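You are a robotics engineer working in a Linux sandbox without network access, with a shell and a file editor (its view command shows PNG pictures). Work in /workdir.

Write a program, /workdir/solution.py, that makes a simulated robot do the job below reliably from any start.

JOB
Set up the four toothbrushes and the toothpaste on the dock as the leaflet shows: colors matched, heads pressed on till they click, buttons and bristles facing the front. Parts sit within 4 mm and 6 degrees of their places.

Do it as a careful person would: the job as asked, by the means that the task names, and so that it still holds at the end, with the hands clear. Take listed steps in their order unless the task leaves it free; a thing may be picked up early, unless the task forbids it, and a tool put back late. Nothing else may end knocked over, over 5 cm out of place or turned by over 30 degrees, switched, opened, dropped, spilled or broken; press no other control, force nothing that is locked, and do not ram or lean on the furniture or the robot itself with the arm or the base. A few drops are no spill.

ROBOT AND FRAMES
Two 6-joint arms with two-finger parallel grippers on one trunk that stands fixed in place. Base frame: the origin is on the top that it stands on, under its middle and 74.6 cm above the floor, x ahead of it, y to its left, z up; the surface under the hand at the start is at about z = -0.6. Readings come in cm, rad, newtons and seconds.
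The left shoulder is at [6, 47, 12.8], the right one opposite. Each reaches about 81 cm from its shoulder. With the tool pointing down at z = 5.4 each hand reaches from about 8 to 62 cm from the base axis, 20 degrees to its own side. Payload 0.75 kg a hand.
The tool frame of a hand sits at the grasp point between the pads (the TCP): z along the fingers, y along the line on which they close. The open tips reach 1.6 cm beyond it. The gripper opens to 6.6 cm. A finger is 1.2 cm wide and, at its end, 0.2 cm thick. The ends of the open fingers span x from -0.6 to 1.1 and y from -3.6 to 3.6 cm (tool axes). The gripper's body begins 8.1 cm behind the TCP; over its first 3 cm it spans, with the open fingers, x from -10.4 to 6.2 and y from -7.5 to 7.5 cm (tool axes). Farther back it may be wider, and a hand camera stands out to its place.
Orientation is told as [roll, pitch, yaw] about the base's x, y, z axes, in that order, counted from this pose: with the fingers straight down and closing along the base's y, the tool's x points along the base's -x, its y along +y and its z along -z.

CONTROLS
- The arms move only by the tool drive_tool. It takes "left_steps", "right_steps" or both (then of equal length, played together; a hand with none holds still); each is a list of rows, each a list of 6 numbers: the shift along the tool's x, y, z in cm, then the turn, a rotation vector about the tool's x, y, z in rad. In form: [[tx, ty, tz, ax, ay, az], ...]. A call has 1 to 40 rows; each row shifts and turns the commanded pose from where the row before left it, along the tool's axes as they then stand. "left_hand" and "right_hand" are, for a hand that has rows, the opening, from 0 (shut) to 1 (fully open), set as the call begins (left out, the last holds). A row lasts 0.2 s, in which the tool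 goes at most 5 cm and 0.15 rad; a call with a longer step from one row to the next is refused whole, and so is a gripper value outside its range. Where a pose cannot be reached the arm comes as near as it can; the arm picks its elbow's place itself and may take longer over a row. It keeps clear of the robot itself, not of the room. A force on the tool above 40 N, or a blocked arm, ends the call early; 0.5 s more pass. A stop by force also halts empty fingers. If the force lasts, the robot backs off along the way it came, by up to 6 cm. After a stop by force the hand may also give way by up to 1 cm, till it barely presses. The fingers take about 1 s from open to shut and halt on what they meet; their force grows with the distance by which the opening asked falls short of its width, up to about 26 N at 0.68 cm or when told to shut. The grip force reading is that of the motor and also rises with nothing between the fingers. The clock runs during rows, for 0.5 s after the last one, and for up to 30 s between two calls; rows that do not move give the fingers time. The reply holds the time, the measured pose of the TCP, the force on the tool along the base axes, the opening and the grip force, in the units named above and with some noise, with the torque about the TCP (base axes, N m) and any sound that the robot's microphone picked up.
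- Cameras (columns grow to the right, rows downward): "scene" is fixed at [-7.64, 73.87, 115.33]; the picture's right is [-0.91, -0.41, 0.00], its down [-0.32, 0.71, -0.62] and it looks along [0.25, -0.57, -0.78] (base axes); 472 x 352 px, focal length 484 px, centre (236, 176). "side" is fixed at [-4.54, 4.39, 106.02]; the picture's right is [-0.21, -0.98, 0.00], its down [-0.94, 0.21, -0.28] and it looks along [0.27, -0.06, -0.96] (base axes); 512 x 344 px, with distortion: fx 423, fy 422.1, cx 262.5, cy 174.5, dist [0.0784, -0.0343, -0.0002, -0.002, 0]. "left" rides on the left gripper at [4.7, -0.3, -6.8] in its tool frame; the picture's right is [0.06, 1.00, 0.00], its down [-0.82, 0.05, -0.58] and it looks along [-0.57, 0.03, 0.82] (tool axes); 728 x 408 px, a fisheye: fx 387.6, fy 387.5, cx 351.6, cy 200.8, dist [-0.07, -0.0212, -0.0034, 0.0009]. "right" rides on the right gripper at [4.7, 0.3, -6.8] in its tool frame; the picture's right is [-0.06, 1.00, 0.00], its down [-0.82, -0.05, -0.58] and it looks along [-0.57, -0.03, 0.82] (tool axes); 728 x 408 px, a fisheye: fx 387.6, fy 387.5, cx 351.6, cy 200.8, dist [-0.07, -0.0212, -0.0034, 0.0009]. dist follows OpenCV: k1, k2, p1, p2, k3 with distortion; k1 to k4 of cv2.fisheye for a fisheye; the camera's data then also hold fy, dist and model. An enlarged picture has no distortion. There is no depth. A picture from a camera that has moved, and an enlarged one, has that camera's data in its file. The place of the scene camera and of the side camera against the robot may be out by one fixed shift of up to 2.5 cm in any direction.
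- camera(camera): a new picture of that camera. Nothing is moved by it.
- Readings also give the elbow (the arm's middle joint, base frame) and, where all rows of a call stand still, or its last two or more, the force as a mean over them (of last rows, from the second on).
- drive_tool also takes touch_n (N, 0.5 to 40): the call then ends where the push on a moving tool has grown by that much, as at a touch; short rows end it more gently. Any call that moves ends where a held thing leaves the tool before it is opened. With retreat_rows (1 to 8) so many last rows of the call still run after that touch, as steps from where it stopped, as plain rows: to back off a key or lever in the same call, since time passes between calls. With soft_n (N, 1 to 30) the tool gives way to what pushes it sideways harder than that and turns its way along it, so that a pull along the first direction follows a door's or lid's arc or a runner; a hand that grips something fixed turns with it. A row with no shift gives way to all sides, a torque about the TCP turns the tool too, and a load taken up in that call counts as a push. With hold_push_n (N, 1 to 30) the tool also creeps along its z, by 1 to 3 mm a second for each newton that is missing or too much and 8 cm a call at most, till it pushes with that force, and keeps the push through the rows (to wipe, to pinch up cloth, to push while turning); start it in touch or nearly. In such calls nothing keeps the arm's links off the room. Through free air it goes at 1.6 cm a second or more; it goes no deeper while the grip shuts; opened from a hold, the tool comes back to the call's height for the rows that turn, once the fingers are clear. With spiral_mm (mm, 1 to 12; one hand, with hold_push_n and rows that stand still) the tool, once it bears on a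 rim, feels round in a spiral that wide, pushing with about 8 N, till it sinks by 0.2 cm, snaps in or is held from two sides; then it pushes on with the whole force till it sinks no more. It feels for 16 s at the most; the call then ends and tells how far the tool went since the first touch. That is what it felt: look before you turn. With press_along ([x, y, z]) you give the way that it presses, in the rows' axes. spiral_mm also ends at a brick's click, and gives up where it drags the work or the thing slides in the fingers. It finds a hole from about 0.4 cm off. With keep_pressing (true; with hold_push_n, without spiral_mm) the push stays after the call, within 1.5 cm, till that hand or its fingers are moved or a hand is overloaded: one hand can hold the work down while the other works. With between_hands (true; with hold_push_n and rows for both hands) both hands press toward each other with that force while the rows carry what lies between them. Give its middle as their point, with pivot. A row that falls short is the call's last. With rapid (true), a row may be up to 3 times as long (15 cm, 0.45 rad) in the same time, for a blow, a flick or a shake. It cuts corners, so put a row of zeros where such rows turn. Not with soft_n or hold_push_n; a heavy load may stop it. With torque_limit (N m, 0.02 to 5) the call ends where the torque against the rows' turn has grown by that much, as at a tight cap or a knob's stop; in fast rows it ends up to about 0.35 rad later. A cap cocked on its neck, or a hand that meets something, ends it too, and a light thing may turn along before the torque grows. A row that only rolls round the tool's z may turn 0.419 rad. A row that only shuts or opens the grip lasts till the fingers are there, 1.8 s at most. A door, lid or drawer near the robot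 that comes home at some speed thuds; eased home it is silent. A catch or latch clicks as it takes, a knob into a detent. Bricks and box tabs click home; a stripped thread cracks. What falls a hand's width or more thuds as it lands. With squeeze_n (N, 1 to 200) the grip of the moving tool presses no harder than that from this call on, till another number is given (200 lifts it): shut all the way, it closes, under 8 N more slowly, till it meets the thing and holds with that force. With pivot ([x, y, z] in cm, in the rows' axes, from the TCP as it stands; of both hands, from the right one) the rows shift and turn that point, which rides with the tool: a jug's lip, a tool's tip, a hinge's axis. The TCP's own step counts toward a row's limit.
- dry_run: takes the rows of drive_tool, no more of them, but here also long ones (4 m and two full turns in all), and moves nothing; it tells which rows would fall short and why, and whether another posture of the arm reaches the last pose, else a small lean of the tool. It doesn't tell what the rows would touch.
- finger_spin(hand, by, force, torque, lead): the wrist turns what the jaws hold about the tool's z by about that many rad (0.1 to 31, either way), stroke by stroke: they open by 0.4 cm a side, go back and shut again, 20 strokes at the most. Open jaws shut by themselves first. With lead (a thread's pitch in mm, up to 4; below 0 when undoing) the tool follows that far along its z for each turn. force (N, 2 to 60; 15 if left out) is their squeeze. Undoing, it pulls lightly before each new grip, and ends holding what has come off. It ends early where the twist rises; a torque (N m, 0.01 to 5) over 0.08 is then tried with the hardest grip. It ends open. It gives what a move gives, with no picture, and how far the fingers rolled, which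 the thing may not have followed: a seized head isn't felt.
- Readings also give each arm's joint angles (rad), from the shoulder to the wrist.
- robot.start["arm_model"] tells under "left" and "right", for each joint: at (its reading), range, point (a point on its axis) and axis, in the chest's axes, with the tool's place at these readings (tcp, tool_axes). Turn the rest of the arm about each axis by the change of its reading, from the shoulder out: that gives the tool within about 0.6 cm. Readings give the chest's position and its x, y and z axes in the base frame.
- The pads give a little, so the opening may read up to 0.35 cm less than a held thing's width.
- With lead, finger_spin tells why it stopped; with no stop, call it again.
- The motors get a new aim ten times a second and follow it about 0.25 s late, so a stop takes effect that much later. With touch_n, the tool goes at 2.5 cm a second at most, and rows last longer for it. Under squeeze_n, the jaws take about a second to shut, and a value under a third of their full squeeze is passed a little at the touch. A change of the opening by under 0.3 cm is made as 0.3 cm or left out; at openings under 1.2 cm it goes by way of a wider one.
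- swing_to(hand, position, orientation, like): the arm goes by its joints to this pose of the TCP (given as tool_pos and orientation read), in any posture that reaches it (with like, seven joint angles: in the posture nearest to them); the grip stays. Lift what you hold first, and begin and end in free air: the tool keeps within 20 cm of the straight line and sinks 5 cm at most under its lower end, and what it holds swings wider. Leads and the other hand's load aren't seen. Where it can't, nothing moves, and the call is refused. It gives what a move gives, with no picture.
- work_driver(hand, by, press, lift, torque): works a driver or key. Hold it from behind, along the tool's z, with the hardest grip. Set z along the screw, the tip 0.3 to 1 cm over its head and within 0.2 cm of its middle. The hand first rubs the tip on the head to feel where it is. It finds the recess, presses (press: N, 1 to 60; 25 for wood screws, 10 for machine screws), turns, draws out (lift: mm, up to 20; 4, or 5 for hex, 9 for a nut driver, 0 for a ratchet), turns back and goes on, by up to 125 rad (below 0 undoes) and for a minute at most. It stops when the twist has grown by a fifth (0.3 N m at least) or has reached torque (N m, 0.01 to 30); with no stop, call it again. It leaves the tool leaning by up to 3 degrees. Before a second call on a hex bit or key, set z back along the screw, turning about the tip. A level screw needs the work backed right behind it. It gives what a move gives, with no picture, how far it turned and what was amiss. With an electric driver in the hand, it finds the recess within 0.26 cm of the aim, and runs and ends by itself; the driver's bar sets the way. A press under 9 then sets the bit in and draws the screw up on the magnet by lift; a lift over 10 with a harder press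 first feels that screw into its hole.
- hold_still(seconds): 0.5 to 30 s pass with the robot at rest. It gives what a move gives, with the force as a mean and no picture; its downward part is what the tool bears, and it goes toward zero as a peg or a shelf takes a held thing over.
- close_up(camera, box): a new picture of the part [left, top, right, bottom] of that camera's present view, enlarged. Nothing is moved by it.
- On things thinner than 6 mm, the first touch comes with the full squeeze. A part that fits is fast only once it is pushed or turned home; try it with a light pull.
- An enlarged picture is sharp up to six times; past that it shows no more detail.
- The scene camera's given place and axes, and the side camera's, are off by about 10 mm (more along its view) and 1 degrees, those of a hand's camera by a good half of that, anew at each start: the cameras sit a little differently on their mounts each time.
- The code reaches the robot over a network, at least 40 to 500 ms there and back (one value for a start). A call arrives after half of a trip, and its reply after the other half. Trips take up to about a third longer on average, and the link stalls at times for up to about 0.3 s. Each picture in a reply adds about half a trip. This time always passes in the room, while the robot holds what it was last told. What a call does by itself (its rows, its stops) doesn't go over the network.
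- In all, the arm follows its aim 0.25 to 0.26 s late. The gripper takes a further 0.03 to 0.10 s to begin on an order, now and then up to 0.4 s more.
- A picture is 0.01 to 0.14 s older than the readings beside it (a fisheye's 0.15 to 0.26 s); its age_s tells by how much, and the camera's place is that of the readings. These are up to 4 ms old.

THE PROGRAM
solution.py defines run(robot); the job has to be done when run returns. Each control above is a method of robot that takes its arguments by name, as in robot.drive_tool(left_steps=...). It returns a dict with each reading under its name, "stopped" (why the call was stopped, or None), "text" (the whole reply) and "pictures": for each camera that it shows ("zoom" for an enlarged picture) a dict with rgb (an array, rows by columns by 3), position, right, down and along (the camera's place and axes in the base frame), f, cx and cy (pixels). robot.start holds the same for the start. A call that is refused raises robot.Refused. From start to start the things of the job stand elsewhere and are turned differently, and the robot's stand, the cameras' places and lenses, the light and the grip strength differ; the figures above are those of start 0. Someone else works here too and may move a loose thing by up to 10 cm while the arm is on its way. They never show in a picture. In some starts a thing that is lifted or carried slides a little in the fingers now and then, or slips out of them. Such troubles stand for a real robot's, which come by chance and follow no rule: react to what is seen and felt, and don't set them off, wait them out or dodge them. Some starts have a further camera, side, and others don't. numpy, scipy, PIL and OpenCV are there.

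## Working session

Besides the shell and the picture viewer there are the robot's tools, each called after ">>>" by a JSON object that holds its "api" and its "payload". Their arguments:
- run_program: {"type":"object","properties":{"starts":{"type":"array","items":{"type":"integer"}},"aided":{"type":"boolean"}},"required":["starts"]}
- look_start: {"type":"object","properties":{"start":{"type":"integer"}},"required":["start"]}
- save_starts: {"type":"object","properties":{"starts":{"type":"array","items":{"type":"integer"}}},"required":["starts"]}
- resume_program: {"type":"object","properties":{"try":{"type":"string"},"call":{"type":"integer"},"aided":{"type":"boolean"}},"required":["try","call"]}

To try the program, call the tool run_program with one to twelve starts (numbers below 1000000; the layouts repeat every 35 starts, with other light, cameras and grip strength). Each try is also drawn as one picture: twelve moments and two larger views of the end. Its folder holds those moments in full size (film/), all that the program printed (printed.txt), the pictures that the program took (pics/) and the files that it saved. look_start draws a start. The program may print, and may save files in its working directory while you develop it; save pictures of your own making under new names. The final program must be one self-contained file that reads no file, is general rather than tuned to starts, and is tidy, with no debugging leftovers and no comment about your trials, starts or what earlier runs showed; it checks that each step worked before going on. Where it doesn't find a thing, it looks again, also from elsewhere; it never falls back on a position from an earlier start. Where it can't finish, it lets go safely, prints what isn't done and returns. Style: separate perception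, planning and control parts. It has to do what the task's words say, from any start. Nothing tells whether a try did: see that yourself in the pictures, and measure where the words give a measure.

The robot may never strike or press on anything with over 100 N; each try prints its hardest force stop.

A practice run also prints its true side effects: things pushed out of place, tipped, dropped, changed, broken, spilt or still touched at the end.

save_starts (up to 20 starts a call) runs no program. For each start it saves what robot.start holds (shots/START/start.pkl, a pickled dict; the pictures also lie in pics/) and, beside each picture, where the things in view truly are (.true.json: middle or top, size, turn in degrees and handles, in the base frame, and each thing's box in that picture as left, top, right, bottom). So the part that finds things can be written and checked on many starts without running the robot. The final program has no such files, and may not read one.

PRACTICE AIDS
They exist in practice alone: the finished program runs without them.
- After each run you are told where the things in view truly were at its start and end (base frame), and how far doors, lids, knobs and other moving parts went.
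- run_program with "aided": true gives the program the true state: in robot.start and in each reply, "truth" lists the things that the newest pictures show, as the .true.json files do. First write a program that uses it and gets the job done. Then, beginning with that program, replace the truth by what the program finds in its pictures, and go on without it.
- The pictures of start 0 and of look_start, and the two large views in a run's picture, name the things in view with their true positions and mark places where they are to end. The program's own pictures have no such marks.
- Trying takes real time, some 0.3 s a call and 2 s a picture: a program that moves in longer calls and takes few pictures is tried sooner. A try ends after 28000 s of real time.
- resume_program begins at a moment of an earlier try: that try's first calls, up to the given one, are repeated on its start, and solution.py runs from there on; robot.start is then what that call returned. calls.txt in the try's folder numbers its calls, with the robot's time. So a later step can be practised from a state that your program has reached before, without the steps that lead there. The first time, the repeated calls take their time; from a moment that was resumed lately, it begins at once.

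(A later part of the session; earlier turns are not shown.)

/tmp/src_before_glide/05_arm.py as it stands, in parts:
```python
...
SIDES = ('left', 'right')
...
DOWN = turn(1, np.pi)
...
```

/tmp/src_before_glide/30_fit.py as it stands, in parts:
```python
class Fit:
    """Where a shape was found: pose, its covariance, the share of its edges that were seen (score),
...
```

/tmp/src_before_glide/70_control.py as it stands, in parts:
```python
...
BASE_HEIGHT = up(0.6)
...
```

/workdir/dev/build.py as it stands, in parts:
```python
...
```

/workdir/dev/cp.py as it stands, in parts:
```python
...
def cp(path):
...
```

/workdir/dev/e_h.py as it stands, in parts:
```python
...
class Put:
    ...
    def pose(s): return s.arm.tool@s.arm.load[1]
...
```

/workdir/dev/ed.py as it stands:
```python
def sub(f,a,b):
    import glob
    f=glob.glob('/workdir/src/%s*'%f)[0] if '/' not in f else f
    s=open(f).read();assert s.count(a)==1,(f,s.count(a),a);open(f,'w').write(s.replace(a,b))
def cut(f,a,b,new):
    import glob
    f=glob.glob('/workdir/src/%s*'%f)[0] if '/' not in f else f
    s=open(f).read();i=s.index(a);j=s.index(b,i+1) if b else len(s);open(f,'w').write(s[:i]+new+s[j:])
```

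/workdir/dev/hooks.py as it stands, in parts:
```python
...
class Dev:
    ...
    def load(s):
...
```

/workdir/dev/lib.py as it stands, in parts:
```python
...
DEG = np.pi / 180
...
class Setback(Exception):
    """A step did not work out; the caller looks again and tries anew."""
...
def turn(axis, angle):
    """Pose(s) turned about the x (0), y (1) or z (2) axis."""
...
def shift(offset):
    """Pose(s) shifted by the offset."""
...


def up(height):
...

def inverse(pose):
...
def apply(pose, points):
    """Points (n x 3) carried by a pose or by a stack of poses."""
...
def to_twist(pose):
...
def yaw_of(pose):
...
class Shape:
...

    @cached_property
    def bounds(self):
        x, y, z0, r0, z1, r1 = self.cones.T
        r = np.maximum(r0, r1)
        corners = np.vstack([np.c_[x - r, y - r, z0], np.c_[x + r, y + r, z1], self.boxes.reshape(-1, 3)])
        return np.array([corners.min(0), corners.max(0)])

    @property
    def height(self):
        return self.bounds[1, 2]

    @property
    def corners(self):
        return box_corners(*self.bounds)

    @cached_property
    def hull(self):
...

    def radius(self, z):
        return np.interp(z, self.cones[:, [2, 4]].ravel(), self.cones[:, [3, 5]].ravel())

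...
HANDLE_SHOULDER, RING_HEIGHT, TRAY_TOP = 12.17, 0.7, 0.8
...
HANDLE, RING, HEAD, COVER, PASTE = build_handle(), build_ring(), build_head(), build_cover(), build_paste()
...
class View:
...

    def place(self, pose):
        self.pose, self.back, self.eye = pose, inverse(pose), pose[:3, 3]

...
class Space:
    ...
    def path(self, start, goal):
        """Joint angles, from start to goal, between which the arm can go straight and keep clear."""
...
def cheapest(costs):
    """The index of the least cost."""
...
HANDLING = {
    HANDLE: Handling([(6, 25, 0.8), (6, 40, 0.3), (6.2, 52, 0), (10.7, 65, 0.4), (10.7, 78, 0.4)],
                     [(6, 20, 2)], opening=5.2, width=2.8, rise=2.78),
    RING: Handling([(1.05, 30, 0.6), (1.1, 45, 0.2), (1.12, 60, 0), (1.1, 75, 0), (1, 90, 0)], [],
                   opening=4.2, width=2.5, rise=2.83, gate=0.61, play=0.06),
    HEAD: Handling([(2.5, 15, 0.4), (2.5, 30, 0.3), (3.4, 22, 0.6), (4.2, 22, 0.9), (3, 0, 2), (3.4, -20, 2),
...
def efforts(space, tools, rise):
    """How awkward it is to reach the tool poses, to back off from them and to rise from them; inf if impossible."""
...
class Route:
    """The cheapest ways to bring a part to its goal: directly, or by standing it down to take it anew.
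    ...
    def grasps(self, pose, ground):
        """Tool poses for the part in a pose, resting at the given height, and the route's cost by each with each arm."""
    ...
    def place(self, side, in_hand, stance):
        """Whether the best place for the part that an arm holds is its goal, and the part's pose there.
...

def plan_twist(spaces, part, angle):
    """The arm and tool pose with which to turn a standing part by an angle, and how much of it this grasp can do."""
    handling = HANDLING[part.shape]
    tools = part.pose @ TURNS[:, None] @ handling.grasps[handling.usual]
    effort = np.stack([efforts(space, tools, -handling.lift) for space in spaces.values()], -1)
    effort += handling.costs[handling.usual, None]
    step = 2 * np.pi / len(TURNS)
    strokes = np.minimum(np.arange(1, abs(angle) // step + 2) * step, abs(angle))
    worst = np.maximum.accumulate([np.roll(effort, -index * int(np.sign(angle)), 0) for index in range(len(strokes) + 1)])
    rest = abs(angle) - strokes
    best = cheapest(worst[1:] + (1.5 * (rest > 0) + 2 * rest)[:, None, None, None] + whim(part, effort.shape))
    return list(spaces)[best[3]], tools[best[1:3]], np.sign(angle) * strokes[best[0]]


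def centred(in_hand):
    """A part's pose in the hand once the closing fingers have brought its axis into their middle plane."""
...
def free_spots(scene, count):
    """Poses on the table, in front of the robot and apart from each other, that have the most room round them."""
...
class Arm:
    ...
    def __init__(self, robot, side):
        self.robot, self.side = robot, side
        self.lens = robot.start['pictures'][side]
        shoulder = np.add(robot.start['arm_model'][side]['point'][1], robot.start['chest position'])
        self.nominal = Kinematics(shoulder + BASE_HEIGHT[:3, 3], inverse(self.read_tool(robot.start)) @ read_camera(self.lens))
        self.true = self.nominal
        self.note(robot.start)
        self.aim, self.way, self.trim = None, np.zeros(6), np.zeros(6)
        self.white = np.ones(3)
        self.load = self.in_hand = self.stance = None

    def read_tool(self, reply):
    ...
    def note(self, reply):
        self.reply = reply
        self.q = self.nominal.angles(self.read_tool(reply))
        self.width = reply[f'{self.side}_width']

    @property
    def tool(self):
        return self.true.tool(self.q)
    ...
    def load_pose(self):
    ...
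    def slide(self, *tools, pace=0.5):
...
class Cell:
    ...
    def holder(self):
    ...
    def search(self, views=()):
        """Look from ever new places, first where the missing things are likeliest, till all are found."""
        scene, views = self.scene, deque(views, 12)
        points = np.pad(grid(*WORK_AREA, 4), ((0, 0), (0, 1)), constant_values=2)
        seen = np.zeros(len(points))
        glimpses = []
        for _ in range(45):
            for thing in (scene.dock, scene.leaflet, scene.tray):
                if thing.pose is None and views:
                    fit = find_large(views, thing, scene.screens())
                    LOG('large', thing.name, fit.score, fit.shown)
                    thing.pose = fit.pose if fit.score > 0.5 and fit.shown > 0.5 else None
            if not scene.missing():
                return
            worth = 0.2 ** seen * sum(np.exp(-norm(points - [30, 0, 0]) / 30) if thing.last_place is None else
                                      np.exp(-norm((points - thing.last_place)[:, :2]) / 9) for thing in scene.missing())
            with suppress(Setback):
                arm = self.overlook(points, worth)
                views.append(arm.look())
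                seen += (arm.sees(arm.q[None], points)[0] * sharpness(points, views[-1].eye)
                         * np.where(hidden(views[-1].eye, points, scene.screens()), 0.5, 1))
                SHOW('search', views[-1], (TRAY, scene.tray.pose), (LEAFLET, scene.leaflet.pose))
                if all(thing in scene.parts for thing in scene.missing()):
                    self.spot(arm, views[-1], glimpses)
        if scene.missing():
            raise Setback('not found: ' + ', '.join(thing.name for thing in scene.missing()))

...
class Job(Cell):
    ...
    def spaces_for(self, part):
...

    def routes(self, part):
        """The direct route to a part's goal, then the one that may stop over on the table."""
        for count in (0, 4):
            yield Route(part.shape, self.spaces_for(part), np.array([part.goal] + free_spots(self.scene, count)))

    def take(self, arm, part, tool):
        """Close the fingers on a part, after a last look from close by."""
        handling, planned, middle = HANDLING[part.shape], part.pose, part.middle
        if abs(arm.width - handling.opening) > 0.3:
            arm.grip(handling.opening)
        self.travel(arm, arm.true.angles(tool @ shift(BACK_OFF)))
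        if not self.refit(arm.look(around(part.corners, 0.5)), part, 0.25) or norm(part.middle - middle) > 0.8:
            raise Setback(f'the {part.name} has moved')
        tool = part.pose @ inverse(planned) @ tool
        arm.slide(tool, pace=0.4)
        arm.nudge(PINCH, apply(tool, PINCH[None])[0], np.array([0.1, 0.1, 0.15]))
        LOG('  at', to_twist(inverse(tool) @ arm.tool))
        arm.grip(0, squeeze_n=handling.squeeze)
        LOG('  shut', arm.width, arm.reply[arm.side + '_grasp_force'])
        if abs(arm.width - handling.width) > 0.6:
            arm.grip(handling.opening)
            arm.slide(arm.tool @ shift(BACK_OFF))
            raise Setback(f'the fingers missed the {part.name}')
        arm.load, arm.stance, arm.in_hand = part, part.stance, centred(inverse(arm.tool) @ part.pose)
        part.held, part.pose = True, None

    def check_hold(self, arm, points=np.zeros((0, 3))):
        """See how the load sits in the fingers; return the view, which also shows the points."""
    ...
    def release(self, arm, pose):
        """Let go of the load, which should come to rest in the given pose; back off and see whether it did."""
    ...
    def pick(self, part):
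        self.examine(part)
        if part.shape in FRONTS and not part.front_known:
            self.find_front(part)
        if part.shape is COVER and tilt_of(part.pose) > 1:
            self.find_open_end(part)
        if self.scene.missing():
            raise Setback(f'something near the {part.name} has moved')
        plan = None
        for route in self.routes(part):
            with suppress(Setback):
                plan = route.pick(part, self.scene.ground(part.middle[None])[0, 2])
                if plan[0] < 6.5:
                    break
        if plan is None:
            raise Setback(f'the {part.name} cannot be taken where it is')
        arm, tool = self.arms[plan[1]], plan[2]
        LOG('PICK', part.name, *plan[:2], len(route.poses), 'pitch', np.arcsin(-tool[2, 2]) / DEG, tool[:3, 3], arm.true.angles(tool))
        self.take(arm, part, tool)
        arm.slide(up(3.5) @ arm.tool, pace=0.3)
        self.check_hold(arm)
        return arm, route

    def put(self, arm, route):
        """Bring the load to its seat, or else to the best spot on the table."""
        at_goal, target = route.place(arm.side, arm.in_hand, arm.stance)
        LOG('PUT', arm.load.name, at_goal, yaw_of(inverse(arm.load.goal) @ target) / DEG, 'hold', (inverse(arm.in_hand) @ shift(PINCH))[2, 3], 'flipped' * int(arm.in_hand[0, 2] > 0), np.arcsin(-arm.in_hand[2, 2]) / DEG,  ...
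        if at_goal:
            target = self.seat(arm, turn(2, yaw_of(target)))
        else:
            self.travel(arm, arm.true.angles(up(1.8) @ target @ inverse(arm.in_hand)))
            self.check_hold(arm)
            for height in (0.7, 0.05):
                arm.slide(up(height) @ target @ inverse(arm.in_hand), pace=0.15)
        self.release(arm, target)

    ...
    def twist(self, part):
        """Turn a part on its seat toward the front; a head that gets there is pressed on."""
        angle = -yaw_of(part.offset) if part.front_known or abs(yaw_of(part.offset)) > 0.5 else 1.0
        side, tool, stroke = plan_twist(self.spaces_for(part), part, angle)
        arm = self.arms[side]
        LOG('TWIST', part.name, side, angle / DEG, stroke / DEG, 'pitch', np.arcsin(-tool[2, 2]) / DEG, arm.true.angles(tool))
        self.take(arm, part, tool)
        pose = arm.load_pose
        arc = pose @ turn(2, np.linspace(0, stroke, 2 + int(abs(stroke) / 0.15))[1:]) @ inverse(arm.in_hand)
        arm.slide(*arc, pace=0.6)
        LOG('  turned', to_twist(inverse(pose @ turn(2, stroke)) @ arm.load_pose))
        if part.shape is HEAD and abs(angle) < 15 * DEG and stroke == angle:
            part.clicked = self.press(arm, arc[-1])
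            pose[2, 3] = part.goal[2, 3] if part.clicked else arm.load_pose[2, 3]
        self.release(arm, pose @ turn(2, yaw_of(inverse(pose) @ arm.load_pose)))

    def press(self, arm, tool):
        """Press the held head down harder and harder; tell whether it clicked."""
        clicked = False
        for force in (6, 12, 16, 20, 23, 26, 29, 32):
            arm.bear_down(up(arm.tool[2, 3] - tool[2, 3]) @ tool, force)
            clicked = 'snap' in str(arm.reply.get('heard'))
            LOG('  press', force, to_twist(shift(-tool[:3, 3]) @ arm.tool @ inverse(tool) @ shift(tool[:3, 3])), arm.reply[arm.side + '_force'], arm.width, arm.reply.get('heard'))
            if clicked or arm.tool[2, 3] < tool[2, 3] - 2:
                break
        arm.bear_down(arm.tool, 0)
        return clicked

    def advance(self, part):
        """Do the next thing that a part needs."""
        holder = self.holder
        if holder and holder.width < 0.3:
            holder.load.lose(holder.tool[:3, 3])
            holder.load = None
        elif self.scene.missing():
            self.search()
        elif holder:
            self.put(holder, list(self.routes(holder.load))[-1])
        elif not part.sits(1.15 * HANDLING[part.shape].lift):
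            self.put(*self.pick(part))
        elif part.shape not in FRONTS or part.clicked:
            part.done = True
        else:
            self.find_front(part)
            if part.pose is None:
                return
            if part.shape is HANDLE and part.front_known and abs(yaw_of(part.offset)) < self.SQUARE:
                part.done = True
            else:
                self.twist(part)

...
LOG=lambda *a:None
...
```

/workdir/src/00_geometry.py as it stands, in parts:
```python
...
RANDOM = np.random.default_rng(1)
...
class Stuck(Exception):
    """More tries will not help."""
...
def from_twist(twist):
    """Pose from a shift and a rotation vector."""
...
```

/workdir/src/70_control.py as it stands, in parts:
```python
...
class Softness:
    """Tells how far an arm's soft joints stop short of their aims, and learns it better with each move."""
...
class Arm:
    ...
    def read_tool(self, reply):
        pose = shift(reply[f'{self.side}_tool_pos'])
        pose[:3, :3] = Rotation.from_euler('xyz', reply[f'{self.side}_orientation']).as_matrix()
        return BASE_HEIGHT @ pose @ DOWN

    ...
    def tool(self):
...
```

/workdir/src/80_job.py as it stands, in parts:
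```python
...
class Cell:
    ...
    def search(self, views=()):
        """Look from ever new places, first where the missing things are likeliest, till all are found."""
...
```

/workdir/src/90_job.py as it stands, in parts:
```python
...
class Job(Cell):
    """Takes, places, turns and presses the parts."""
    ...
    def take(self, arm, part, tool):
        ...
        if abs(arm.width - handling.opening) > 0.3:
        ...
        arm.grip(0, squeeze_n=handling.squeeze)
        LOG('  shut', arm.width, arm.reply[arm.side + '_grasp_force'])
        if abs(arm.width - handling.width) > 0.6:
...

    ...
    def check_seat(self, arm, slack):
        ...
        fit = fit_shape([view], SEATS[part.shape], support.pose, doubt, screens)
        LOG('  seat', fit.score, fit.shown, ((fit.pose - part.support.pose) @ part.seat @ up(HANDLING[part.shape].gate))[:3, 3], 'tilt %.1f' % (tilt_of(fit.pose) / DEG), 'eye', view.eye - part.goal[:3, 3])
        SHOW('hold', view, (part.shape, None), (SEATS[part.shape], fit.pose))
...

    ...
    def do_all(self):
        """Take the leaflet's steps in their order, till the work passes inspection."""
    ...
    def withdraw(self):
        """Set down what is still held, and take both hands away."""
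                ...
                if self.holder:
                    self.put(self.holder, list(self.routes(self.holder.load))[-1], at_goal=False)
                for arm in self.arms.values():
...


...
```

```bash
cd /workdir; PYTHONPATH=dev python3 - <<'E'
from ed import sub,cut
cut('55',"    def place(self","def plan_twist",'''    def place(self, side, in_hand, stances, aside):
        """Whether the best place for the part that an arm holds is its goal, and the part's pose there.

        A part that cannot be stood up from this grasp is laid down in one of the `stances`, but handier."""
        space = self.spaces[side]
        cost = self.from_station + efforts(space, self.poses @ inverse(in_hand), self.handling.rise + 2.5)
        if aside:
            cost[0] = np.inf
        if cost.min() < self.DETOUR + self.STOPOVER:
            best = cheapest(cost)
            return best[0] == 0, self.poses[best]
        for stance in stances:
            poses = self.poses[1:, ::4] @ stance
            cost = efforts(space, up(0.2) @ poses @ inverse(in_hand), 2)
            usable = np.isfinite(cost)
            if usable.any():
                cost[usable] += [min(self.grasps(pose, 0)[1].min(), 99) for pose in poses[usable]]
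                return False, poses[cheapest(cost)]
        raise Setback('there is no place to put the load')


''')
cut('15','''    @property
    def stance(self):''','''    @property
    def goal''','')
sub('10','''    def radius(self, z):''','''    def stance(self, pose):
        """The pose, shifted to rest on the origin."""
        return shift(-np.r_[apply(pose, self.bounds).mean(0)[:2], apply(pose, self.hull)[:, 2].min()]) @ pose

    def radius(self, z):''')
sub('90',"        arm.load, arm.stance, arm.in_hand = part, part.stance, centred(inverse(arm.tool) @ part.pose)\n",
"        arm.load, arm.in_hand = part, centred(inverse(arm.tool) @ part.pose)\n        arm.stance, arm.hitches = part.shape.stance(part.pose), 0\n")
sub('70',"        self.load = self.in_hand = self.stance = None\n","""        self.load = self.in_hand = self.stance = None  # what it holds, its pose in the tool's frame, how it rested
        self.hitches = 0                               # how often putting this load down has failed
""")
sub('90',"""        at_goal, target = route.place(arm.side, arm.in_hand, arm.stance)
""","""        as_it_is = arm.load.shape.stance(arm.load_pose)
        at_goal, target = route.place(arm.side, arm.in_hand, [arm.stance, as_it_is, up(1.5) @ as_it_is], aside)
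""")
sub('90',"    def put(self, arm, route):","    def put(self, arm, route, aside=False):")
sub('90',"""            self.check_hold(arm)
            arm.slide(up(0.6)""","""            with suppress(Setback):
                self.check_hold(arm)
            arm.slide(up(0.6)""")
cut('90',"    def routes(self","    def take(self",'''    def route(self, part, stopovers=4):
        return Route(part.shape, self.spaces_for(part), np.array([part.goal] + free_spots(self.scene, stopovers)))

''')
sub('90',"""        for route in self.routes(part):
""","""        for stopovers in (0, 4):
            route = self.route(part, stopovers)
""")
sub('90',"""            self.put(holder, list(self.routes(holder.load))[-1])
""","""            holder.hitches += 1
            self.put(holder, self.route(holder.load), aside=holder.hitches > 2)
""")
sub('90',"self.put(self.holder, list(self.routes(self.holder.load))[-1], at_goal=False)","self.put(self.holder, self.route(self.holder.load), aside=True)")
sub('90',"""        arm.slide(up(3.5) @ arm.tool, pace=0.3)
""","""        on_brush = arm.load_pose[2, 3] > HANDLE_SHOULDER
        arm.slide(up(HANDLING[part.shape].rise + 1.5 if on_brush else 3.5) @ arm.tool, pace=0.3)
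""")
cut('90',"        arm.slide(*arc, pace=0.6)","    def press(self",'''        try:
            arm.slide(*arc, pace=0.6)
            LOG('  turned', to_twist(inverse(pose @ turn(2, stroke)) @ arm.load_pose))
            if part.shape is HEAD and abs(angle) < 15 * DEG and stroke == angle:
                self.press(arm, arc[-1])
        finally:
            pose[2, 3] = part.goal[2, 3] if part.clicked else arm.load_pose[2, 3]
            self.release(arm, pose @ turn(2, yaw_of(inverse(pose) @ arm.load_pose)))

''')
sub('90','''harder and harder; tell whether it clicked."""
        clicked = False
''','''harder and harder, till it clicks."""
''')
sub('90',"            clicked = 'snap' in str(arm.reply.get('heard'))\n","")
sub('90',"            if clicked or arm.tool","            if arm.load.clicked or arm.tool")
sub('90',"        return clicked\n","")
sub('70',"""        self.width = reply[f'{self.side}_width']
""","""        self.width = reply[f'{self.side}_width']
        if self.load and 'snap' in str(reply.get('heard')):
            self.load.clicked = True
""")
sub('70',"        self.note(robot.start)\n","")
sub('70',"has failed\n","has failed\n        self.note(robot.start)\n")
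E
echo "3500,10" > dev/limit.txt; python3 dev/build.py e_step; python3 -c "
import sys;sys.path.insert(0,'dev');import lib"; python3 -m pyflakes dev/lib.py 2>&1 | head -3
```

```text
python3.13: No module named pyflakes
```

>>> {"api": "run_program", "payload": {"starts": [15,31,5,28], "aided": true}}

```text
start 15: the program ran to its end; ended at 177 s after 94 calls; force stops 0; side effects: none; picture: runs/032_start15/film.png
truly, at the start (base frame, cm): charging dock middle [25.3, 7.0, 1.3], turned 28.0 degrees; toothbrush handle middle [7.1, 33.5, 6.7], turned -100.0 degrees; marker ring middle [34.9, -23.7, 0.9], turned -79.0 degrees; head cover middle [14.6, -17.8, 3.4], turned -3.0 degrees; toothbrush handle middle [11.8, 26.1, 6.7], turned -49.0 degrees; marker ring middle [32.8, -12.9, 0.9], turned -79.0 degrees; head cover middle [11.0, -23.6, 3.4], turned -78.0 degrees; toothbrush handle middle [19.9, 47.7, 6.7], turned -111.0 degrees; marker ring middle [36.0, -29.1, 0.9], turned -79.0 degrees; head cover middle [48.2, -24.1, 3.4], turned 69.0 degrees; toothbrush handle middle [30.7, 29.0, 6.7], turned -45.0 degrees; marker ring middle [33.9, -18.3, 0.9], turned -79.0 degrees; head cover middle [36.6, -37.3, 3.4], turned 135.0 degrees; toothpaste dispenser middle [23.3, 25.3, 6.3], turned 42.0 degrees; brush head middle [28.5, -19.3, 3.8], turned -79.0 degrees; brush head middle [30.6, -30.1, 3.8], turned -79.0 degrees
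truly, at the end (base frame, cm): charging dock middle [25.3, 7.0, 1.3], turned 28.0 degrees; toothbrush handle middle [7.1, 33.5, 6.7], turned -100.0 degrees; marker ring middle [34.9, -23.7, 0.9], turned -79.0 degrees; head cover middle [14.6, -17.8, 3.4], turned -3.0 degrees; toothbrush handle middle [11.8, 26.1, 6.7], turned -49.0 degrees; marker ring middle [32.8, -12.9, 0.9], turned -79.0 degrees; head cover middle [11.0, -23.6, 3.4], turned -78.0 degrees; toothbrush handle middle [19.9, 47.7, 6.7], turned -111.0 degrees; marker ring middle [36.0, -29.1, 0.9], turned -79.0 degrees; head cover middle [48.2, -24.1, 3.4], turned 69.0 degrees; toothbrush handle middle [30.7, 29.0, 6.7], turned -45.0 degrees; marker ring middle [33.9, -18.3, 0.9], turned -79.0 degrees; head cover middle [36.6, -37.3, 3.4], turned 135.0 degrees; toothpaste dispenser middle [23.3, 25.3, 6.3], turned 42.0 degrees; brush head middle [28.5, -19.3, 3.8], turned -79.0 degrees; brush head middle [30.6, -30.1, 3.8], turned -79.0 degrees
r p in c.scene.parts if not p.done]);print('END')
             ~~~~~~~~^^
  File "solution.py", line 2093, in do_all
    self.do_step(parts)
    ~~~~~~~~~~~~^^^^^^^
  File "solution.py", line 2060, in do_step
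    part.tries += 1
    ^^^^^^^^^^
AttributeError: 'Thing' object has no attribute 'tries'

start 31: the program ran to its end; ended at 207 s after 101 calls; force stops 0; side effects: none; picture: runs/032_start31/film.png
truly, at the start (base frame, cm): charging dock middle [34.0, 15.8, 1.7], turned -78.0 degrees; toothbrush handle middle [18.0, 27.0, 7.1], turned -81.0 degrees; marker ring middle [37.7, -21.5, 1.3], turned -64.0 degrees; head cover middle [48.8, -4.7, 3.8], turned -126.0 degrees; toothbrush handle middle [25.3, 35.7, 7.1], turned -104.0 degrees; marker ring middle [32.9, -11.6, 1.3], turned -64.0 degrees; head cover middle [43.7, 8.5, 3.8], turned -82.0 degrees; toothbrush handle middle [30.7, 46.6, 7.1], turned -108.0 degrees; marker ring middle [40.1, -26.4, 1.3], turned -64.0 degrees; head cover middle [26.1, 1.2, 3.8], turned 55.0 degrees; toothbrush handle middle [41.0, 27.9, 7.1], turned -88.0 degrees; marker ring middle [35.3, -16.5, 1.3], turned -64.0 degrees; head cover middle [50.4, 1.7, 3.8], turned -88.0 degrees; toothpaste dispenser middle [9.8, 13.8, 6.7], turned -117.0 degrees; brush head middle [27.7, -12.7, 1.0], turned 113.0 degrees; brush head middle [35.2, -28.8, 4.2], turned -64.0 degrees
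truly, at the end (base frame, cm): charging dock middle [34.0, 15.8, 1.7], turned -78.0 degrees; toothbrush handle middle [18.0, 27.0, 7.1], turned -81.0 degrees; marker ring middle [37.7, -21.5, 1.3], turned -64.0 degrees; head cover middle [48.8, -4.7, 3.8], turned -126.0 degrees; toothbrush handle middle [25.3, 35.7, 7.1], turned -104.0 degrees; marker ring middle [32.9, -11.6, 1.3], turned -64.0 degrees; head cover middle [43.7, 8.5, 3.8], turned -82.0 degrees; toothbrush handle middle [30.7, 46.6, 7.1], turned -108.0 degrees; marker ring middle [40.1, -26.4, 1.3], turned -64.0 degrees; head cover middle [26.1, 1.2, 3.8], turned 55.0 degrees; toothbrush handle middle [41.0, 27.9, 7.1], turned -88.0 degrees; marker ring middle [35.3, -16.5, 1.3], turned -64.0 degrees; head cover middle [50.4, 1.7, 3.8], turned -88.0 degrees; toothpaste dispenser middle [9.8, 13.8, 6.7], turned -117.0 degrees; brush head middle [27.7, -12.7, 1.0], turned 113.0 degrees; brush head middle [35.2, -28.8, 4.2], turned -64.0 degrees
r p in c.scene.parts if not p.done]);print('END')
             ~~~~~~~~^^
  File "solution.py", line 2093, in do_all
    self.do_step(parts)
    ~~~~~~~~~~~~^^^^^^^
  File "solution.py", line 2060, in do_step
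    part.tries += 1
    ^^^^^^^^^^
AttributeError: 'Thing' object has no attribute 'tries'

start 5: the program ran to its end; ended at 252 s after 110 calls; force stops 0; side effects: none; picture: runs/032_start5/film.png
truly, at the start (base frame, cm): charging dock middle [29.6, 5.6, 1.8], turned 13.0 degrees; toothbrush handle middle [24.4, 33.6, 7.2], turned -76.0 degrees; marker ring middle [28.6, -33.5, 1.5], turned -99.0 degrees; head cover middle [39.6, -43.7, 1.0], turned -122.0 degrees; toothbrush handle middle [23.0, 21.2, 7.2], turned -66.0 degrees; marker ring middle [30.3, -22.7, 1.5], turned -99.0 degrees; head cover middle [15.9, -29.8, 3.9], turned -129.0 degrees; toothbrush handle middle [50.6, 27.8, 7.2], turned -129.0 degrees; marker ring middle [27.7, -38.9, 1.5], turned -99.0 degrees; head cover middle [36.7, -13.0, 3.9], turned -125.0 degrees; toothbrush handle middle [47.0, 19.0, 7.2], turned -120.0 degrees; marker ring middle [29.5, -28.1, 1.5], turned -99.0 degrees; head cover middle [47.5, -31.9, 3.9], turned -95.0 degrees; toothpaste dispenser middle [30.3, 22.8, 6.8], turned -7.0 degrees; brush head middle [24.1, -23.0, 1.3], turned 152.0 degrees; brush head middle [22.4, -42.5, 0.9], turned -110.0 degrees
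truly, at the end (base frame, cm): charging dock middle [29.6, 5.6, 1.8], turned 13.0 degrees; toothbrush handle middle [24.4, 33.6, 7.2], turned -76.0 degrees; marker ring middle [28.6, -33.5, 1.5], turned -99.0 degrees; head cover middle [39.6, -43.7, 1.0], turned -122.0 degrees; toothbrush handle middle [23.0, 21.2, 7.2], turned -66.0 degrees; marker ring middle [30.3, -22.7, 1.5], turned -99.0 degrees; head cover middle [15.9, -29.8, 3.9], turned -129.0 degrees; toothbrush handle middle [50.6, 27.8, 7.2], turned -129.0 degrees; marker ring middle [27.7, -38.9, 1.5], turned -99.0 degrees; head cover middle [36.7, -13.0, 3.9], turned -125.0 degrees; toothbrush handle middle [47.0, 19.0, 7.2], turned -120.0 degrees; marker ring middle [29.5, -28.1, 1.5], turned -99.0 degrees; head cover middle [47.5, -31.9, 3.9], turned -95.0 degrees; toothpaste dispenser middle [30.3, 22.8, 6.8], turned -7.0 degrees; brush head middle [24.1, -23.0, 1.3], turned 152.0 degrees; brush head middle [22.4, -42.5, 0.9], turned -110.0 degrees
r p in c.scene.parts if not p.done]);print('END')
             ~~~~~~~~^^
  File "solution.py", line 2093, in do_all
    self.do_step(parts)
    ~~~~~~~~~~~~^^^^^^^
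  File "solution.py", line 2060, in do_step
    part.tries += 1
    ^^^^^^^^^^
AttributeError: 'Thing' object has no attribute 'tries'

start 28: the program ran to its end; ended at 192 s after 96 calls; force stops 0; side effects: none; picture: runs/032_start28/film.png
truly, at the start (base frame, cm): charging dock middle [34.5, 1.4, 1.7], turned -101.0 degrees; toothbrush handle middle [24.2, 26.7, 7.1], turned -129.0 degrees; marker ring middle [26.3, -30.5, 1.3], turned -101.0 degrees; head cover middle [27.9, 12.8, 3.8], turned -14.0 degrees; toothbrush handle middle [32.7, 23.0, 7.1], turned -113.0 degrees; marker ring middle [28.3, -19.7, 1.3], turned -101.0 degrees; head cover middle [40.4, -13.8, 3.8], turned -11.0 degrees; toothbrush handle middle [53.9, 33.4, 7.1], turned -123.0 degrees; marker ring middle [25.2, -35.9, 1.3], turned -101.0 degrees; head cover middle [12.3, -9.5, 3.8], turned -156.0 degrees; toothbrush handle middle [45.5, 14.9, 7.1], turned -78.0 degrees; marker ring middle [27.3, -25.1, 1.3], turned -101.0 degrees; head cover middle [40.3, -23.4, 3.8], turned -117.0 degrees; toothpaste dispenser middle [17.3, 20.6, 6.7], turned -163.0 degrees; brush head middle [21.1, -25.2, 1.1], turned -175.0 degrees; brush head middle [19.8, -34.9, 4.2], turned -101.0 degrees
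truly, at the end (base frame, cm): charging dock middle [34.5, 1.4, 1.7], turned -101.0 degrees; toothbrush handle middle [24.2, 26.7, 7.1], turned -129.0 degrees; marker ring middle [26.3, -30.5, 1.3], turned -101.0 degrees; head cover middle [27.9, 12.8, 3.8], turned -14.0 degrees; toothbrush handle middle [32.7, 23.0, 7.1], turned -113.0 degrees; marker ring middle [28.3, -19.7, 1.3], turned -101.0 degrees; head cover middle [40.4, -13.8, 3.8], turned -11.0 degrees; toothbrush handle middle [53.9, 33.4, 7.1], turned -123.0 degrees; marker ring middle [25.2, -35.9, 1.3], turned -101.0 degrees; head cover middle [12.3, -9.5, 3.8], turned -156.0 degrees; toothbrush handle middle [45.5, 14.9, 7.1], turned -78.0 degrees; marker ring middle [27.3, -25.1, 1.3], turned -101.0 degrees; head cover middle [40.3, -23.4, 3.8], turned -117.0 degrees; toothpaste dispenser middle [17.3, 20.6, 6.7], turned -163.0 degrees; brush head middle [21.1, -25.2, 1.1], turned -175.0 degrees; brush head middle [19.8, -34.9, 4.2], turned -101.0 degrees
r p in c.scene.parts if not p.done]);print('END')
             ~~~~~~~~^^
  File "solution.py", line 2093, in do_all
    self.do_step(parts)
    ~~~~~~~~~~~~^^^^^^^
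  File "solution.py", line 2060, in do_step
    part.tries += 1
    ^^^^^^^^^^
AttributeError: 'Thing' object has no attribute 'tries'
```

```bash
cd /workdir; PYTHONPATH=dev python3 - <<'E'
from ed import sub,cut
sub('15',"        self.setbacks = 0\n","        self.tries = self.setbacks = 0\n")
E
cat dev/mock.py dev/layouts.py; ls shots | wc -l; grep -h short runs/032_start15/log.txt | tail -12
```

```text
import sys; sys.path.insert(0,'/workdir/dev')
import lib,pickle,time
from lib import *
np.set_printoptions(precision=2,suppress=True,linewidth=180)
class R:
    def __init__(s,no): s.start=pickle.load(open(f'/workdir/shots/{no}/start.pkl','rb'))
if __name__=='__main__':
    c=Cell(R(0))
    for arm in c.arms.values():
      for d in ((36,42),(26,38)):
        t=time.time();q=vantages(arm.true,np.array([31,4,0])+RANDOM.normal(0,1,(900,3)),d,(40,88));r=c.space(arm).room(q);print(in_range(q).sum(),(r>2).sum(),time.time()-t)
        q=q[r>2]
        for i in range(4): t=time.time();p=c.space(arm).path(q[i],q[i+1]);print('  ',len(p),time.time()-t,q[i])
import json,glob,pickle,sys
def things(s):
    T={}
    for f in glob.glob(f'/workdir/shots/{s}/pics/*.true.json'):
        for t in json.load(open(f))['things']:
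            T[(t['name'],tuple(t['centre']))]=t
    return sorted(T.values(),key=lambda t:t['name'])
if __name__=='__main__':
  for s in range(35):
    T=things(s)
    if not T: continue
    st=pickle.load(open(f'/workdir/shots/{s}/start.pkl','rb'))
    print('==',s,list(st['pictures'])[-1],'sh',st['arm_model']['left']['point'][1],st['chest position'])
    for n in sorted(set(t['name'] for t in T)):
        if n in('marker ring',): continue
        print('  ',n.split()[-1],' '.join('(%.0f,%.0f%s y%d%s)'%(t['centre'][0],t['centre'][1],',%.1f'%t['centre'][2] if n in('brush head','charging dock') else '',t['yaw'],' T%d'%t['tilt'] if t['tilt'] else '') for t in T if t['name']==n))
49
  64  124.4    18     short left 1 [ 0 -7  2 -1 -1 -4] [ 1  1  1 -1  1  1] [-0.09 -0.06  0.05]
  71  130.4    21     short left 1.0 [-3  5 -3  1  5 -2] [-1 -1 -1  1 -1 -1] [ 0.05 -0.03 -0.05]
  72  133.4    21     short right 1 [ 2 -7  1 -3 -2  1] [-1  1  1 -1  1 -1] [-0.07  0.01  0.06]
  76  138.9    22     short right 1 [-5  1  0  5  1 -4] [ 1  1 -1  1 -1  1] [0.06 0.   0.04]
  79  144.2    23     short right 1.0 [-1  2  8 -3  7 -4] [-1 -1 -1 -1 -1  1] [-0.1  -0.07 -0.38]
  80  147.8    23     short left 1 [-1  6 -5 -2  5  0] [-1  1 -1 -1  1  1] [ 0.02 -0.1  -0.09]
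  82  151.3    24     short left 1 [-2  1 -2  1  4 -3] [ 1  1 -1  1  1  1] [-0.03 -0.07  0.04]
  84  155.6    25     short left 1.0 [ 1 -1  1  2 -4  0] [-1 -1  1 -1 -1 -1] [0.05 0.07 0.01]
  85  160.2    25     short right 1 [ 3 -1  0  1  2  1] [ 1  1  1 -1  1 -1] [-0.07 -0.    0.01]
  88  166.6    26     short right 1 [-3 -4  5  0 -3 -1] [-1  1 -1 -1  1 -1] [-0.09 -0.1   0.01]
  91  171.8    27     short right 1.0 [-4  0 -1  2  5  2] [ 1 -1  1 -1  1  1] [-0.1  -0.02  0.  ]
  92  176.2    27     short left 1 [ 2 -2 -2  0  0  8] [1 1 1 1 1 1] [-0.    0.01  0.06]
```

```bash
cd /workdir; python3 dev/build.py e_step; cat dev/cp.py | head -20; grep -l "CHECKPOINT setup" runs/*/log.txt | sed 's/.*start//;s/.log.txt//' | sort -n | uniq | tr '\n' ' '; du -sh runs; df -h /workdir | tail -1
```

```text
"""load a checkpoint and views of a run offline"""
from sv import *
import hooks
def cp(path):
    G=vars(lib);G['DEV']=None
    return hooks.restore('/workdir/runs/'+path,G)[1]
def vw(run,n,white=np.array([200.,200,200])):
    d,pairs,truth=pickle.load(open('/workdir/runs/%s/v%04d.pkl'%(run,n),'rb'));v=unpack(d);v.white=d.get('white',white);v.pairs=pairs;v.truth=truth;return v
0 5 15 21 28 31 4.8G	runs
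/dev/vda        252G  6.4G   75G   8% /
```

>>> {"api": "run_program", "payload": {"starts": [15,31,5,28], "aided": true}}

```text
start 15: the program ran to its end; ended at 202 s after 101 calls; force stops 0; side effects: tb blue is still touched; picture: runs/033_start15/film.png
truly, at the start (base frame, cm): charging dock middle [25.3, 7.0, 1.3], turned 28.0 degrees; toothbrush handle middle [7.1, 33.5, 6.7], turned -100.0 degrees; marker ring middle [34.9, -23.7, 0.9], turned -79.0 degrees; head cover middle [14.6, -17.8, 3.4], turned -3.0 degrees; toothbrush handle middle [11.8, 26.1, 6.7], turned -49.0 degrees; marker ring middle [32.8, -12.9, 0.9], turned -79.0 degrees; head cover middle [11.0, -23.6, 3.4], turned -78.0 degrees; toothbrush handle middle [19.9, 47.7, 6.7], turned -111.0 degrees; marker ring middle [36.0, -29.1, 0.9], turned -79.0 degrees; head cover middle [48.2, -24.1, 3.4], turned 69.0 degrees; toothbrush handle middle [30.7, 29.0, 6.7], turned -45.0 degrees; marker ring middle [33.9, -18.3, 0.9], turned -79.0 degrees; head cover middle [36.6, -37.3, 3.4], turned 135.0 degrees; toothpaste dispenser middle [23.3, 25.3, 6.3], turned 42.0 degrees; brush head middle [28.5, -19.3, 3.8], turned -79.0 degrees; brush head middle [30.6, -30.1, 3.8], turned -79.0 degrees
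truly, at the end (base frame, cm): charging dock middle [25.3, 7.0, 1.3], turned 28.0 degrees; toothbrush handle middle [8.8, 6.1, 10.2], turned 28.0 degrees; marker ring middle [34.9, -23.7, 0.9], turned -79.0 degrees; head cover middle [14.6, -17.8, 3.4], turned -3.0 degrees; toothbrush handle middle [11.8, 26.1, 6.7], turned -49.0 degrees; marker ring middle [32.8, -12.9, 0.9], turned -79.0 degrees; head cover middle [11.0, -23.6, 3.4], turned -78.0 degrees; toothbrush handle middle [19.9, 47.7, 6.7], turned -111.0 degrees; marker ring middle [36.0, -29.1, 0.9], turned -79.0 degrees; head cover middle [48.2, -24.1, 3.4], turned 69.0 degrees; toothbrush handle middle [30.7, 29.0, 6.7], turned -45.0 degrees; marker ring middle [33.9, -18.3, 0.9], turned -79.0 degrees; head cover middle [36.6, -37.3, 3.4], turned 135.0 degrees; toothpaste dispenser middle [23.3, 25.3, 6.3], turned 42.0 degrees; brush head middle [28.5, -19.3, 3.8], turned -79.0 degrees; brush head middle [30.6, -30.1, 3.8], turned -79.0 degrees
art.shape].gate))[:3, 3], 'tilt %.1f' % (tilt_of(fit.pose) / DEG), 'eye', view.eye - part.goal[:3, 3])
                                                                                         ^^^^^^^^^^^^^^^^^^^^^^^^^
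AttributeError: 'Handling' object has no attribute 'gate'. Did you mean: 'gates'?

start 31: the program ran to its end; ended at 253 s after 132 calls; force stops 0; side effects: tb orange is still touched; picture: runs/033_start31/film.png
truly, at the start (base frame, cm): charging dock middle [34.0, 15.8, 1.7], turned -78.0 degrees; toothbrush handle middle [18.0, 27.0, 7.1], turned -81.0 degrees; marker ring middle [37.7, -21.5, 1.3], turned -64.0 degrees; head cover middle [48.8, -4.7, 3.8], turned -126.0 degrees; toothbrush handle middle [25.3, 35.7, 7.1], turned -104.0 degrees; marker ring middle [32.9, -11.6, 1.3], turned -64.0 degrees; head cover middle [43.7, 8.5, 3.8], turned -82.0 degrees; toothbrush handle middle [30.7, 46.6, 7.1], turned -108.0 degrees; marker ring middle [40.1, -26.4, 1.3], turned -64.0 degrees; head cover middle [26.1, 1.2, 3.8], turned 55.0 degrees; toothbrush handle middle [41.0, 27.9, 7.1], turned -88.0 degrees; marker ring middle [35.3, -16.5, 1.3], turned -64.0 degrees; head cover middle [50.4, 1.7, 3.8], turned -88.0 degrees; toothpaste dispenser middle [9.8, 13.8, 6.7], turned -117.0 degrees; brush head middle [27.7, -12.7, 1.0], turned 113.0 degrees; brush head middle [35.2, -28.8, 4.2], turned -64.0 degrees
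truly, at the end (base frame, cm): charging dock middle [34.0, 15.8, 1.7], turned -78.0 degrees; toothbrush handle middle [18.0, 27.0, 7.1], turned -81.0 degrees; marker ring middle [37.7, -21.5, 1.3], turned -64.0 degrees; head cover middle [48.8, -4.7, 3.8], turned -126.0 degrees; toothbrush handle middle [25.3, 35.7, 7.1], turned -104.0 degrees; marker ring middle [32.9, -11.6, 1.3], turned -64.0 degrees; head cover middle [43.7, 8.5, 3.8], turned -82.0 degrees; toothbrush handle middle [30.7, 46.6, 7.1], turned -108.0 degrees; marker ring middle [40.1, -26.4, 1.3], turned -64.0 degrees; head cover middle [26.1, 1.2, 3.8], turned 55.0 degrees; toothbrush handle middle [42.4, 13.3, 10.5], turned -78.0 degrees; marker ring middle [35.3, -16.5, 1.3], turned -64.0 degrees; head cover middle [50.4, 1.7, 3.8], turned -88.0 degrees; toothpaste dispenser middle [9.8, 13.8, 6.7], turned -117.0 degrees; brush head middle [27.7, -12.7, 1.0], turned 113.0 degrees; brush head middle [35.2, -28.8, 4.2], turned -64.0 degrees
art.shape].gate))[:3, 3], 'tilt %.1f' % (tilt_of(fit.pose) / DEG), 'eye', view.eye - part.goal[:3, 3])
                                                                                         ^^^^^^^^^^^^^^^^^^^^^^^^^
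AttributeError: 'Handling' object has no attribute 'gate'. Did you mean: 'gates'?

start 5: the program ran to its end; ended at 283 s after 126 calls; force stops 0; side effects: tb blue is still touched; picture: runs/033_start5/film.png
truly, at the start (base frame, cm): charging dock middle [29.6, 5.6, 1.8], turned 13.0 degrees; toothbrush handle middle [24.4, 33.6, 7.2], turned -76.0 degrees; marker ring middle [28.6, -33.5, 1.5], turned -99.0 degrees; head cover middle [39.6, -43.7, 1.0], turned -122.0 degrees; toothbrush handle middle [23.0, 21.2, 7.2], turned -66.0 degrees; marker ring middle [30.3, -22.7, 1.5], turned -99.0 degrees; head cover middle [15.9, -29.8, 3.9], turned -129.0 degrees; toothbrush handle middle [50.6, 27.8, 7.2], turned -129.0 degrees; marker ring middle [27.7, -38.9, 1.5], turned -99.0 degrees; head cover middle [36.7, -13.0, 3.9], turned -125.0 degrees; toothbrush handle middle [47.0, 19.0, 7.2], turned -120.0 degrees; marker ring middle [29.5, -28.1, 1.5], turned -99.0 degrees; head cover middle [47.5, -31.9, 3.9], turned -95.0 degrees; toothpaste dispenser middle [30.3, 22.8, 6.8], turned -7.0 degrees; brush head middle [24.1, -23.0, 1.3], turned 152.0 degrees; brush head middle [22.4, -42.5, 0.9], turned -110.0 degrees
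truly, at the end (base frame, cm): charging dock middle [29.6, 5.6, 1.8], turned 13.0 degrees; toothbrush handle middle [17.3, 13.5, 13.8], turned 13.0 degrees; marker ring middle [28.6, -33.5, 1.5], turned -99.0 degrees; head cover middle [39.6, -43.7, 1.0], turned -122.0 degrees; toothbrush handle middle [23.0, 21.2, 7.2], turned -66.0 degrees; marker ring middle [30.3, -22.7, 1.5], turned -99.0 degrees; head cover middle [15.9, -29.8, 3.9], turned -129.0 degrees; toothbrush handle middle [50.6, 27.8, 7.2], turned -129.0 degrees; marker ring middle [27.7, -38.9, 1.5], turned -99.0 degrees; head cover middle [36.7, -13.0, 3.9], turned -125.0 degrees; toothbrush handle middle [47.0, 19.0, 7.2], turned -120.0 degrees; marker ring middle [29.5, -28.1, 1.5], turned -99.0 degrees; head cover middle [47.5, -31.9, 3.9], turned -95.0 degrees; toothpaste dispenser middle [30.3, 22.8, 6.8], turned -7.0 degrees; brush head middle [24.1, -23.0, 1.3], turned 152.0 degrees; brush head middle [22.4, -42.5, 0.9], turned -110.0 degrees
art.shape].gate))[:3, 3], 'tilt %.1f' % (tilt_of(fit.pose) / DEG), 'eye', view.eye - part.goal[:3, 3])
                                                                                         ^^^^^^^^^^^^^^^^^^^^^^^^^
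AttributeError: 'Handling' object has no attribute 'gate'. Did you mean: 'gates'?

start 28: the program ran to its end; ended at 233 s after 113 calls; force stops 0; side effects: tb orange is still touched; picture: runs/033_start28/film.png
truly, at the start (base frame, cm): charging dock middle [34.5, 1.4, 1.7], turned -101.0 degrees; toothbrush handle middle [24.2, 26.7, 7.1], turned -129.0 degrees; marker ring middle [26.3, -30.5, 1.3], turned -101.0 degrees; head cover middle [27.9, 12.8, 3.8], turned -14.0 degrees; toothbrush handle middle [32.7, 23.0, 7.1], turned -113.0 degrees; marker ring middle [28.3, -19.7, 1.3], turned -101.0 degrees; head cover middle [40.4, -13.8, 3.8], turned -11.0 degrees; toothbrush handle middle [53.9, 33.4, 7.1], turned -123.0 degrees; marker ring middle [25.2, -35.9, 1.3], turned -101.0 degrees; head cover middle [12.3, -9.5, 3.8], turned -156.0 degrees; toothbrush handle middle [45.5, 14.9, 7.1], turned -78.0 degrees; marker ring middle [27.3, -25.1, 1.3], turned -101.0 degrees; head cover middle [40.3, -23.4, 3.8], turned -117.0 degrees; toothpaste dispenser middle [17.3, 20.6, 6.7], turned -163.0 degrees; brush head middle [21.1, -25.2, 1.1], turned -175.0 degrees; brush head middle [19.8, -34.9, 4.2], turned -101.0 degrees
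truly, at the end (base frame, cm): charging dock middle [34.5, 1.4, 1.7], turned -101.0 degrees; toothbrush handle middle [24.2, 26.7, 7.1], turned -129.0 degrees; marker ring middle [26.3, -30.5, 1.3], turned -101.0 degrees; head cover middle [27.9, 12.8, 3.8], turned -14.0 degrees; toothbrush handle middle [32.7, 23.0, 7.1], turned -113.0 degrees; marker ring middle [28.3, -19.7, 1.3], turned -101.0 degrees; head cover middle [40.4, -13.8, 3.8], turned -11.0 degrees; toothbrush handle middle [53.9, 33.4, 7.1], turned -123.0 degrees; marker ring middle [25.2, -35.9, 1.3], turned -101.0 degrees; head cover middle [12.3, -9.5, 3.8], turned -156.0 degrees; toothbrush handle middle [28.2, -7.5, 12.6], turned -101.0 degrees; marker ring middle [27.3, -25.1, 1.3], turned -101.0 degrees; head cover middle [40.3, -23.4, 3.8], turned -117.0 degrees; toothpaste dispenser middle [17.3, 20.6, 6.7], turned -163.0 degrees; brush head middle [21.1, -25.2, 1.1], turned -175.0 degrees; brush head middle [19.8, -34.9, 4.2], turned -101.0 degrees
art.shape].gate))[:3, 3], 'tilt %.1f' % (tilt_of(fit.pose) / DEG), 'eye', view.eye - part.goal[:3, 3])
                                                                                         ^^^^^^^^^^^^^^^^^^^^^^^^^
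AttributeError: 'Handling' object has no attribute 'gate'. Did you mean: 'gates'?
```

```bash
cd /workdir; PYTHONPATH=dev python3 - <<'E'
from ed import sub,cut
sub('90',"up(HANDLING[part.shape].gate))","shift(HANDLING[part.shape].gates[-1]))")
E
cat > dev/mock.py <<'E'
"""offline run of the job's logic and planning from a setup checkpoint: ideal arm, stubbed perception"""
import sys; sys.path.insert(0,'/workdir/dev')
from cp import *
import re,time,glob,collections,traceback
class Robot:
    Refused=KeyboardInterrupt
    def __init__(s,no):
        s.start=pickle.load(open(f'/workdir/shots/0/start.pkl','rb'));s.t=0;s.width={k:6.6 for k in SIDES};s.T={};s.want=0
    def reply(s):
        r=dict(stopped=None,text='',heard='snap' if s.press else None)
        for k,T in s.T.items():
            p=inverse(BASE_HEIGHT)@T@DOWN
            r.update({k+'_tool_pos':p[:3,3],k+'_orientation':Rotation.from_matrix(p[:3,:3]).as_euler('xyz'),k+'_width':s.width[k],k+'_force':0,k+'_grasp_force':0})
        return r
    def drive_tool(s,**k):
        s.press=any(f.name=='press' for f in traceback.extract_stack(limit=5))
        for side in SIDES:
            for row in k.get(side+'_steps',[]): s.T[side]=s.T[side]@from_twist(row);s.t+=.2
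            if side+'_hand' in k: s.width[side]=6.6*k[side+'_hand'] or s.want
        s.t+=.8;return s.reply()
    def close_up(s,camera,box):
        T=inverse(BASE_HEIGHT)@s.T[camera]@s.job.arms[camera].nominal.mount
        return {'pictures':{'zoom':dict(rgb=np.zeros((60,60,3),np.uint8),f=40,cx=30,cy=30,position=T[:3,3],right=T[:3,0],down=T[:3,1],along=T[:3,2])}}
def play(run,verbose=0):
    log=open('/workdir/runs/%s/log.txt'%run).read();n=int(re.search(r'(\d+) .*CHECKPOINT setup',log)[1]);old=cp('%s/cp%04d.pkl'%(run,n))
    lib.Softness.USUAL=lib.Softness.USUAL*0
    r=Robot(0);j=r.job=lib.Job(r);j.scene.bases=old.scene.bases;count=collections.Counter();worst=collections.defaultdict(float)
    for a,b in zip(j.scene.things,old.scene.things): a.pose=b.pose
    for k,a in j.arms.items():
        b=old.arms[k];a.nominal,a.true,a.q,a.lens=b.nominal,b.true,b.q,b.lens;a.aim=r.T[k]=a.nominal.tool(a.q)
    def LOG(*a):
        count[a[0]]+=1
        if a[0] in('PICK','TWIST'): r.want=[HANDLING[p.shape].width for p in j.scene.parts if p.name==a[1]][0]
        if a[0]=='PICK': k=a[1].split()[1];worst[k]=max(worst[k],round(float(a[2]),1))
        if a[0] in ('PICK','PUT','TWIST') and verbose or verbose>1: print('%.0f'%r.t,*[round(float(x),2) if isinstance(x,(float,np.floating)) else x for x in a])
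        if count['SETBACK']>14: raise Stuck('limit')
    class DEV: compare=save=lambda *a:''
    lib.LOG=LOG;lib.DEV=DEV
    lib.fit_shape=lambda views,shape,pose,cov,*a,**k:Fit(pose,cov,.9,.9)
    spin={}
    def evidence(view,shape,colour,pose):
        first=(shape,colour) not in spin;spin[shape,colour]=1
        return np.eye(36)[lib.RANDOM.integers(36) if first else 0]
    lib.front_evidence=evidence;lib.fine_turn=lambda *a:0.0
    t=time.process_time()
    try: j.do_all()
    except Stuck as e: print('STUCK',e)
    j.withdraw()
    print(run,'sim %.0f cpu %.0f'%(r.t,time.process_time()-t),{k:count[k] for k in('PICK','TWIST','SETBACK')},dict(worst),[p.name for p in j.scene.parts if not p.done])
    return j
if __name__=='__main__':
    for run in sorted(glob.glob('/workdir/runs/%s'%sys.argv[1])): play(run[14:],int(sys.argv[2]) if len(sys.argv)>2 else 0)
E
python3 dev/build.py e_step; python3 dev/mock.py '033*'
```

```text
033_start15 sim 744 cpu 18 {'PICK': 17, 'TWIST': 5, 'SETBACK': 0} {'handle': 1.9, 'ring': 0.6, 'head': 9.2, 'cover': 1.7, 'toothpaste': 0.3} []
033_start28 sim 793 cpu 17 {'PICK': 18, 'TWIST': 6, 'SETBACK': 0} {'handle': 0.6, 'ring': 0.7, 'head': 3.0, 'cover': 3.5, 'toothpaste': 0.4} []
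033_start31 sim 819 cpu 17 {'PICK': 18, 'TWIST': 5, 'SETBACK': 0} {'handle': 0.5, 'ring': 4.0, 'head': 5.7, 'cover': 1.5, 'toothpaste': 0.3} []
033_start5 sim 831 cpu 16 {'PICK': 17, 'TWIST': 7, 'SETBACK': 0} {'handle': 0.7, 'ring': 0.5, 'head': 16.8, 'cover': 1.3, 'toothpaste': 0.3} []
```

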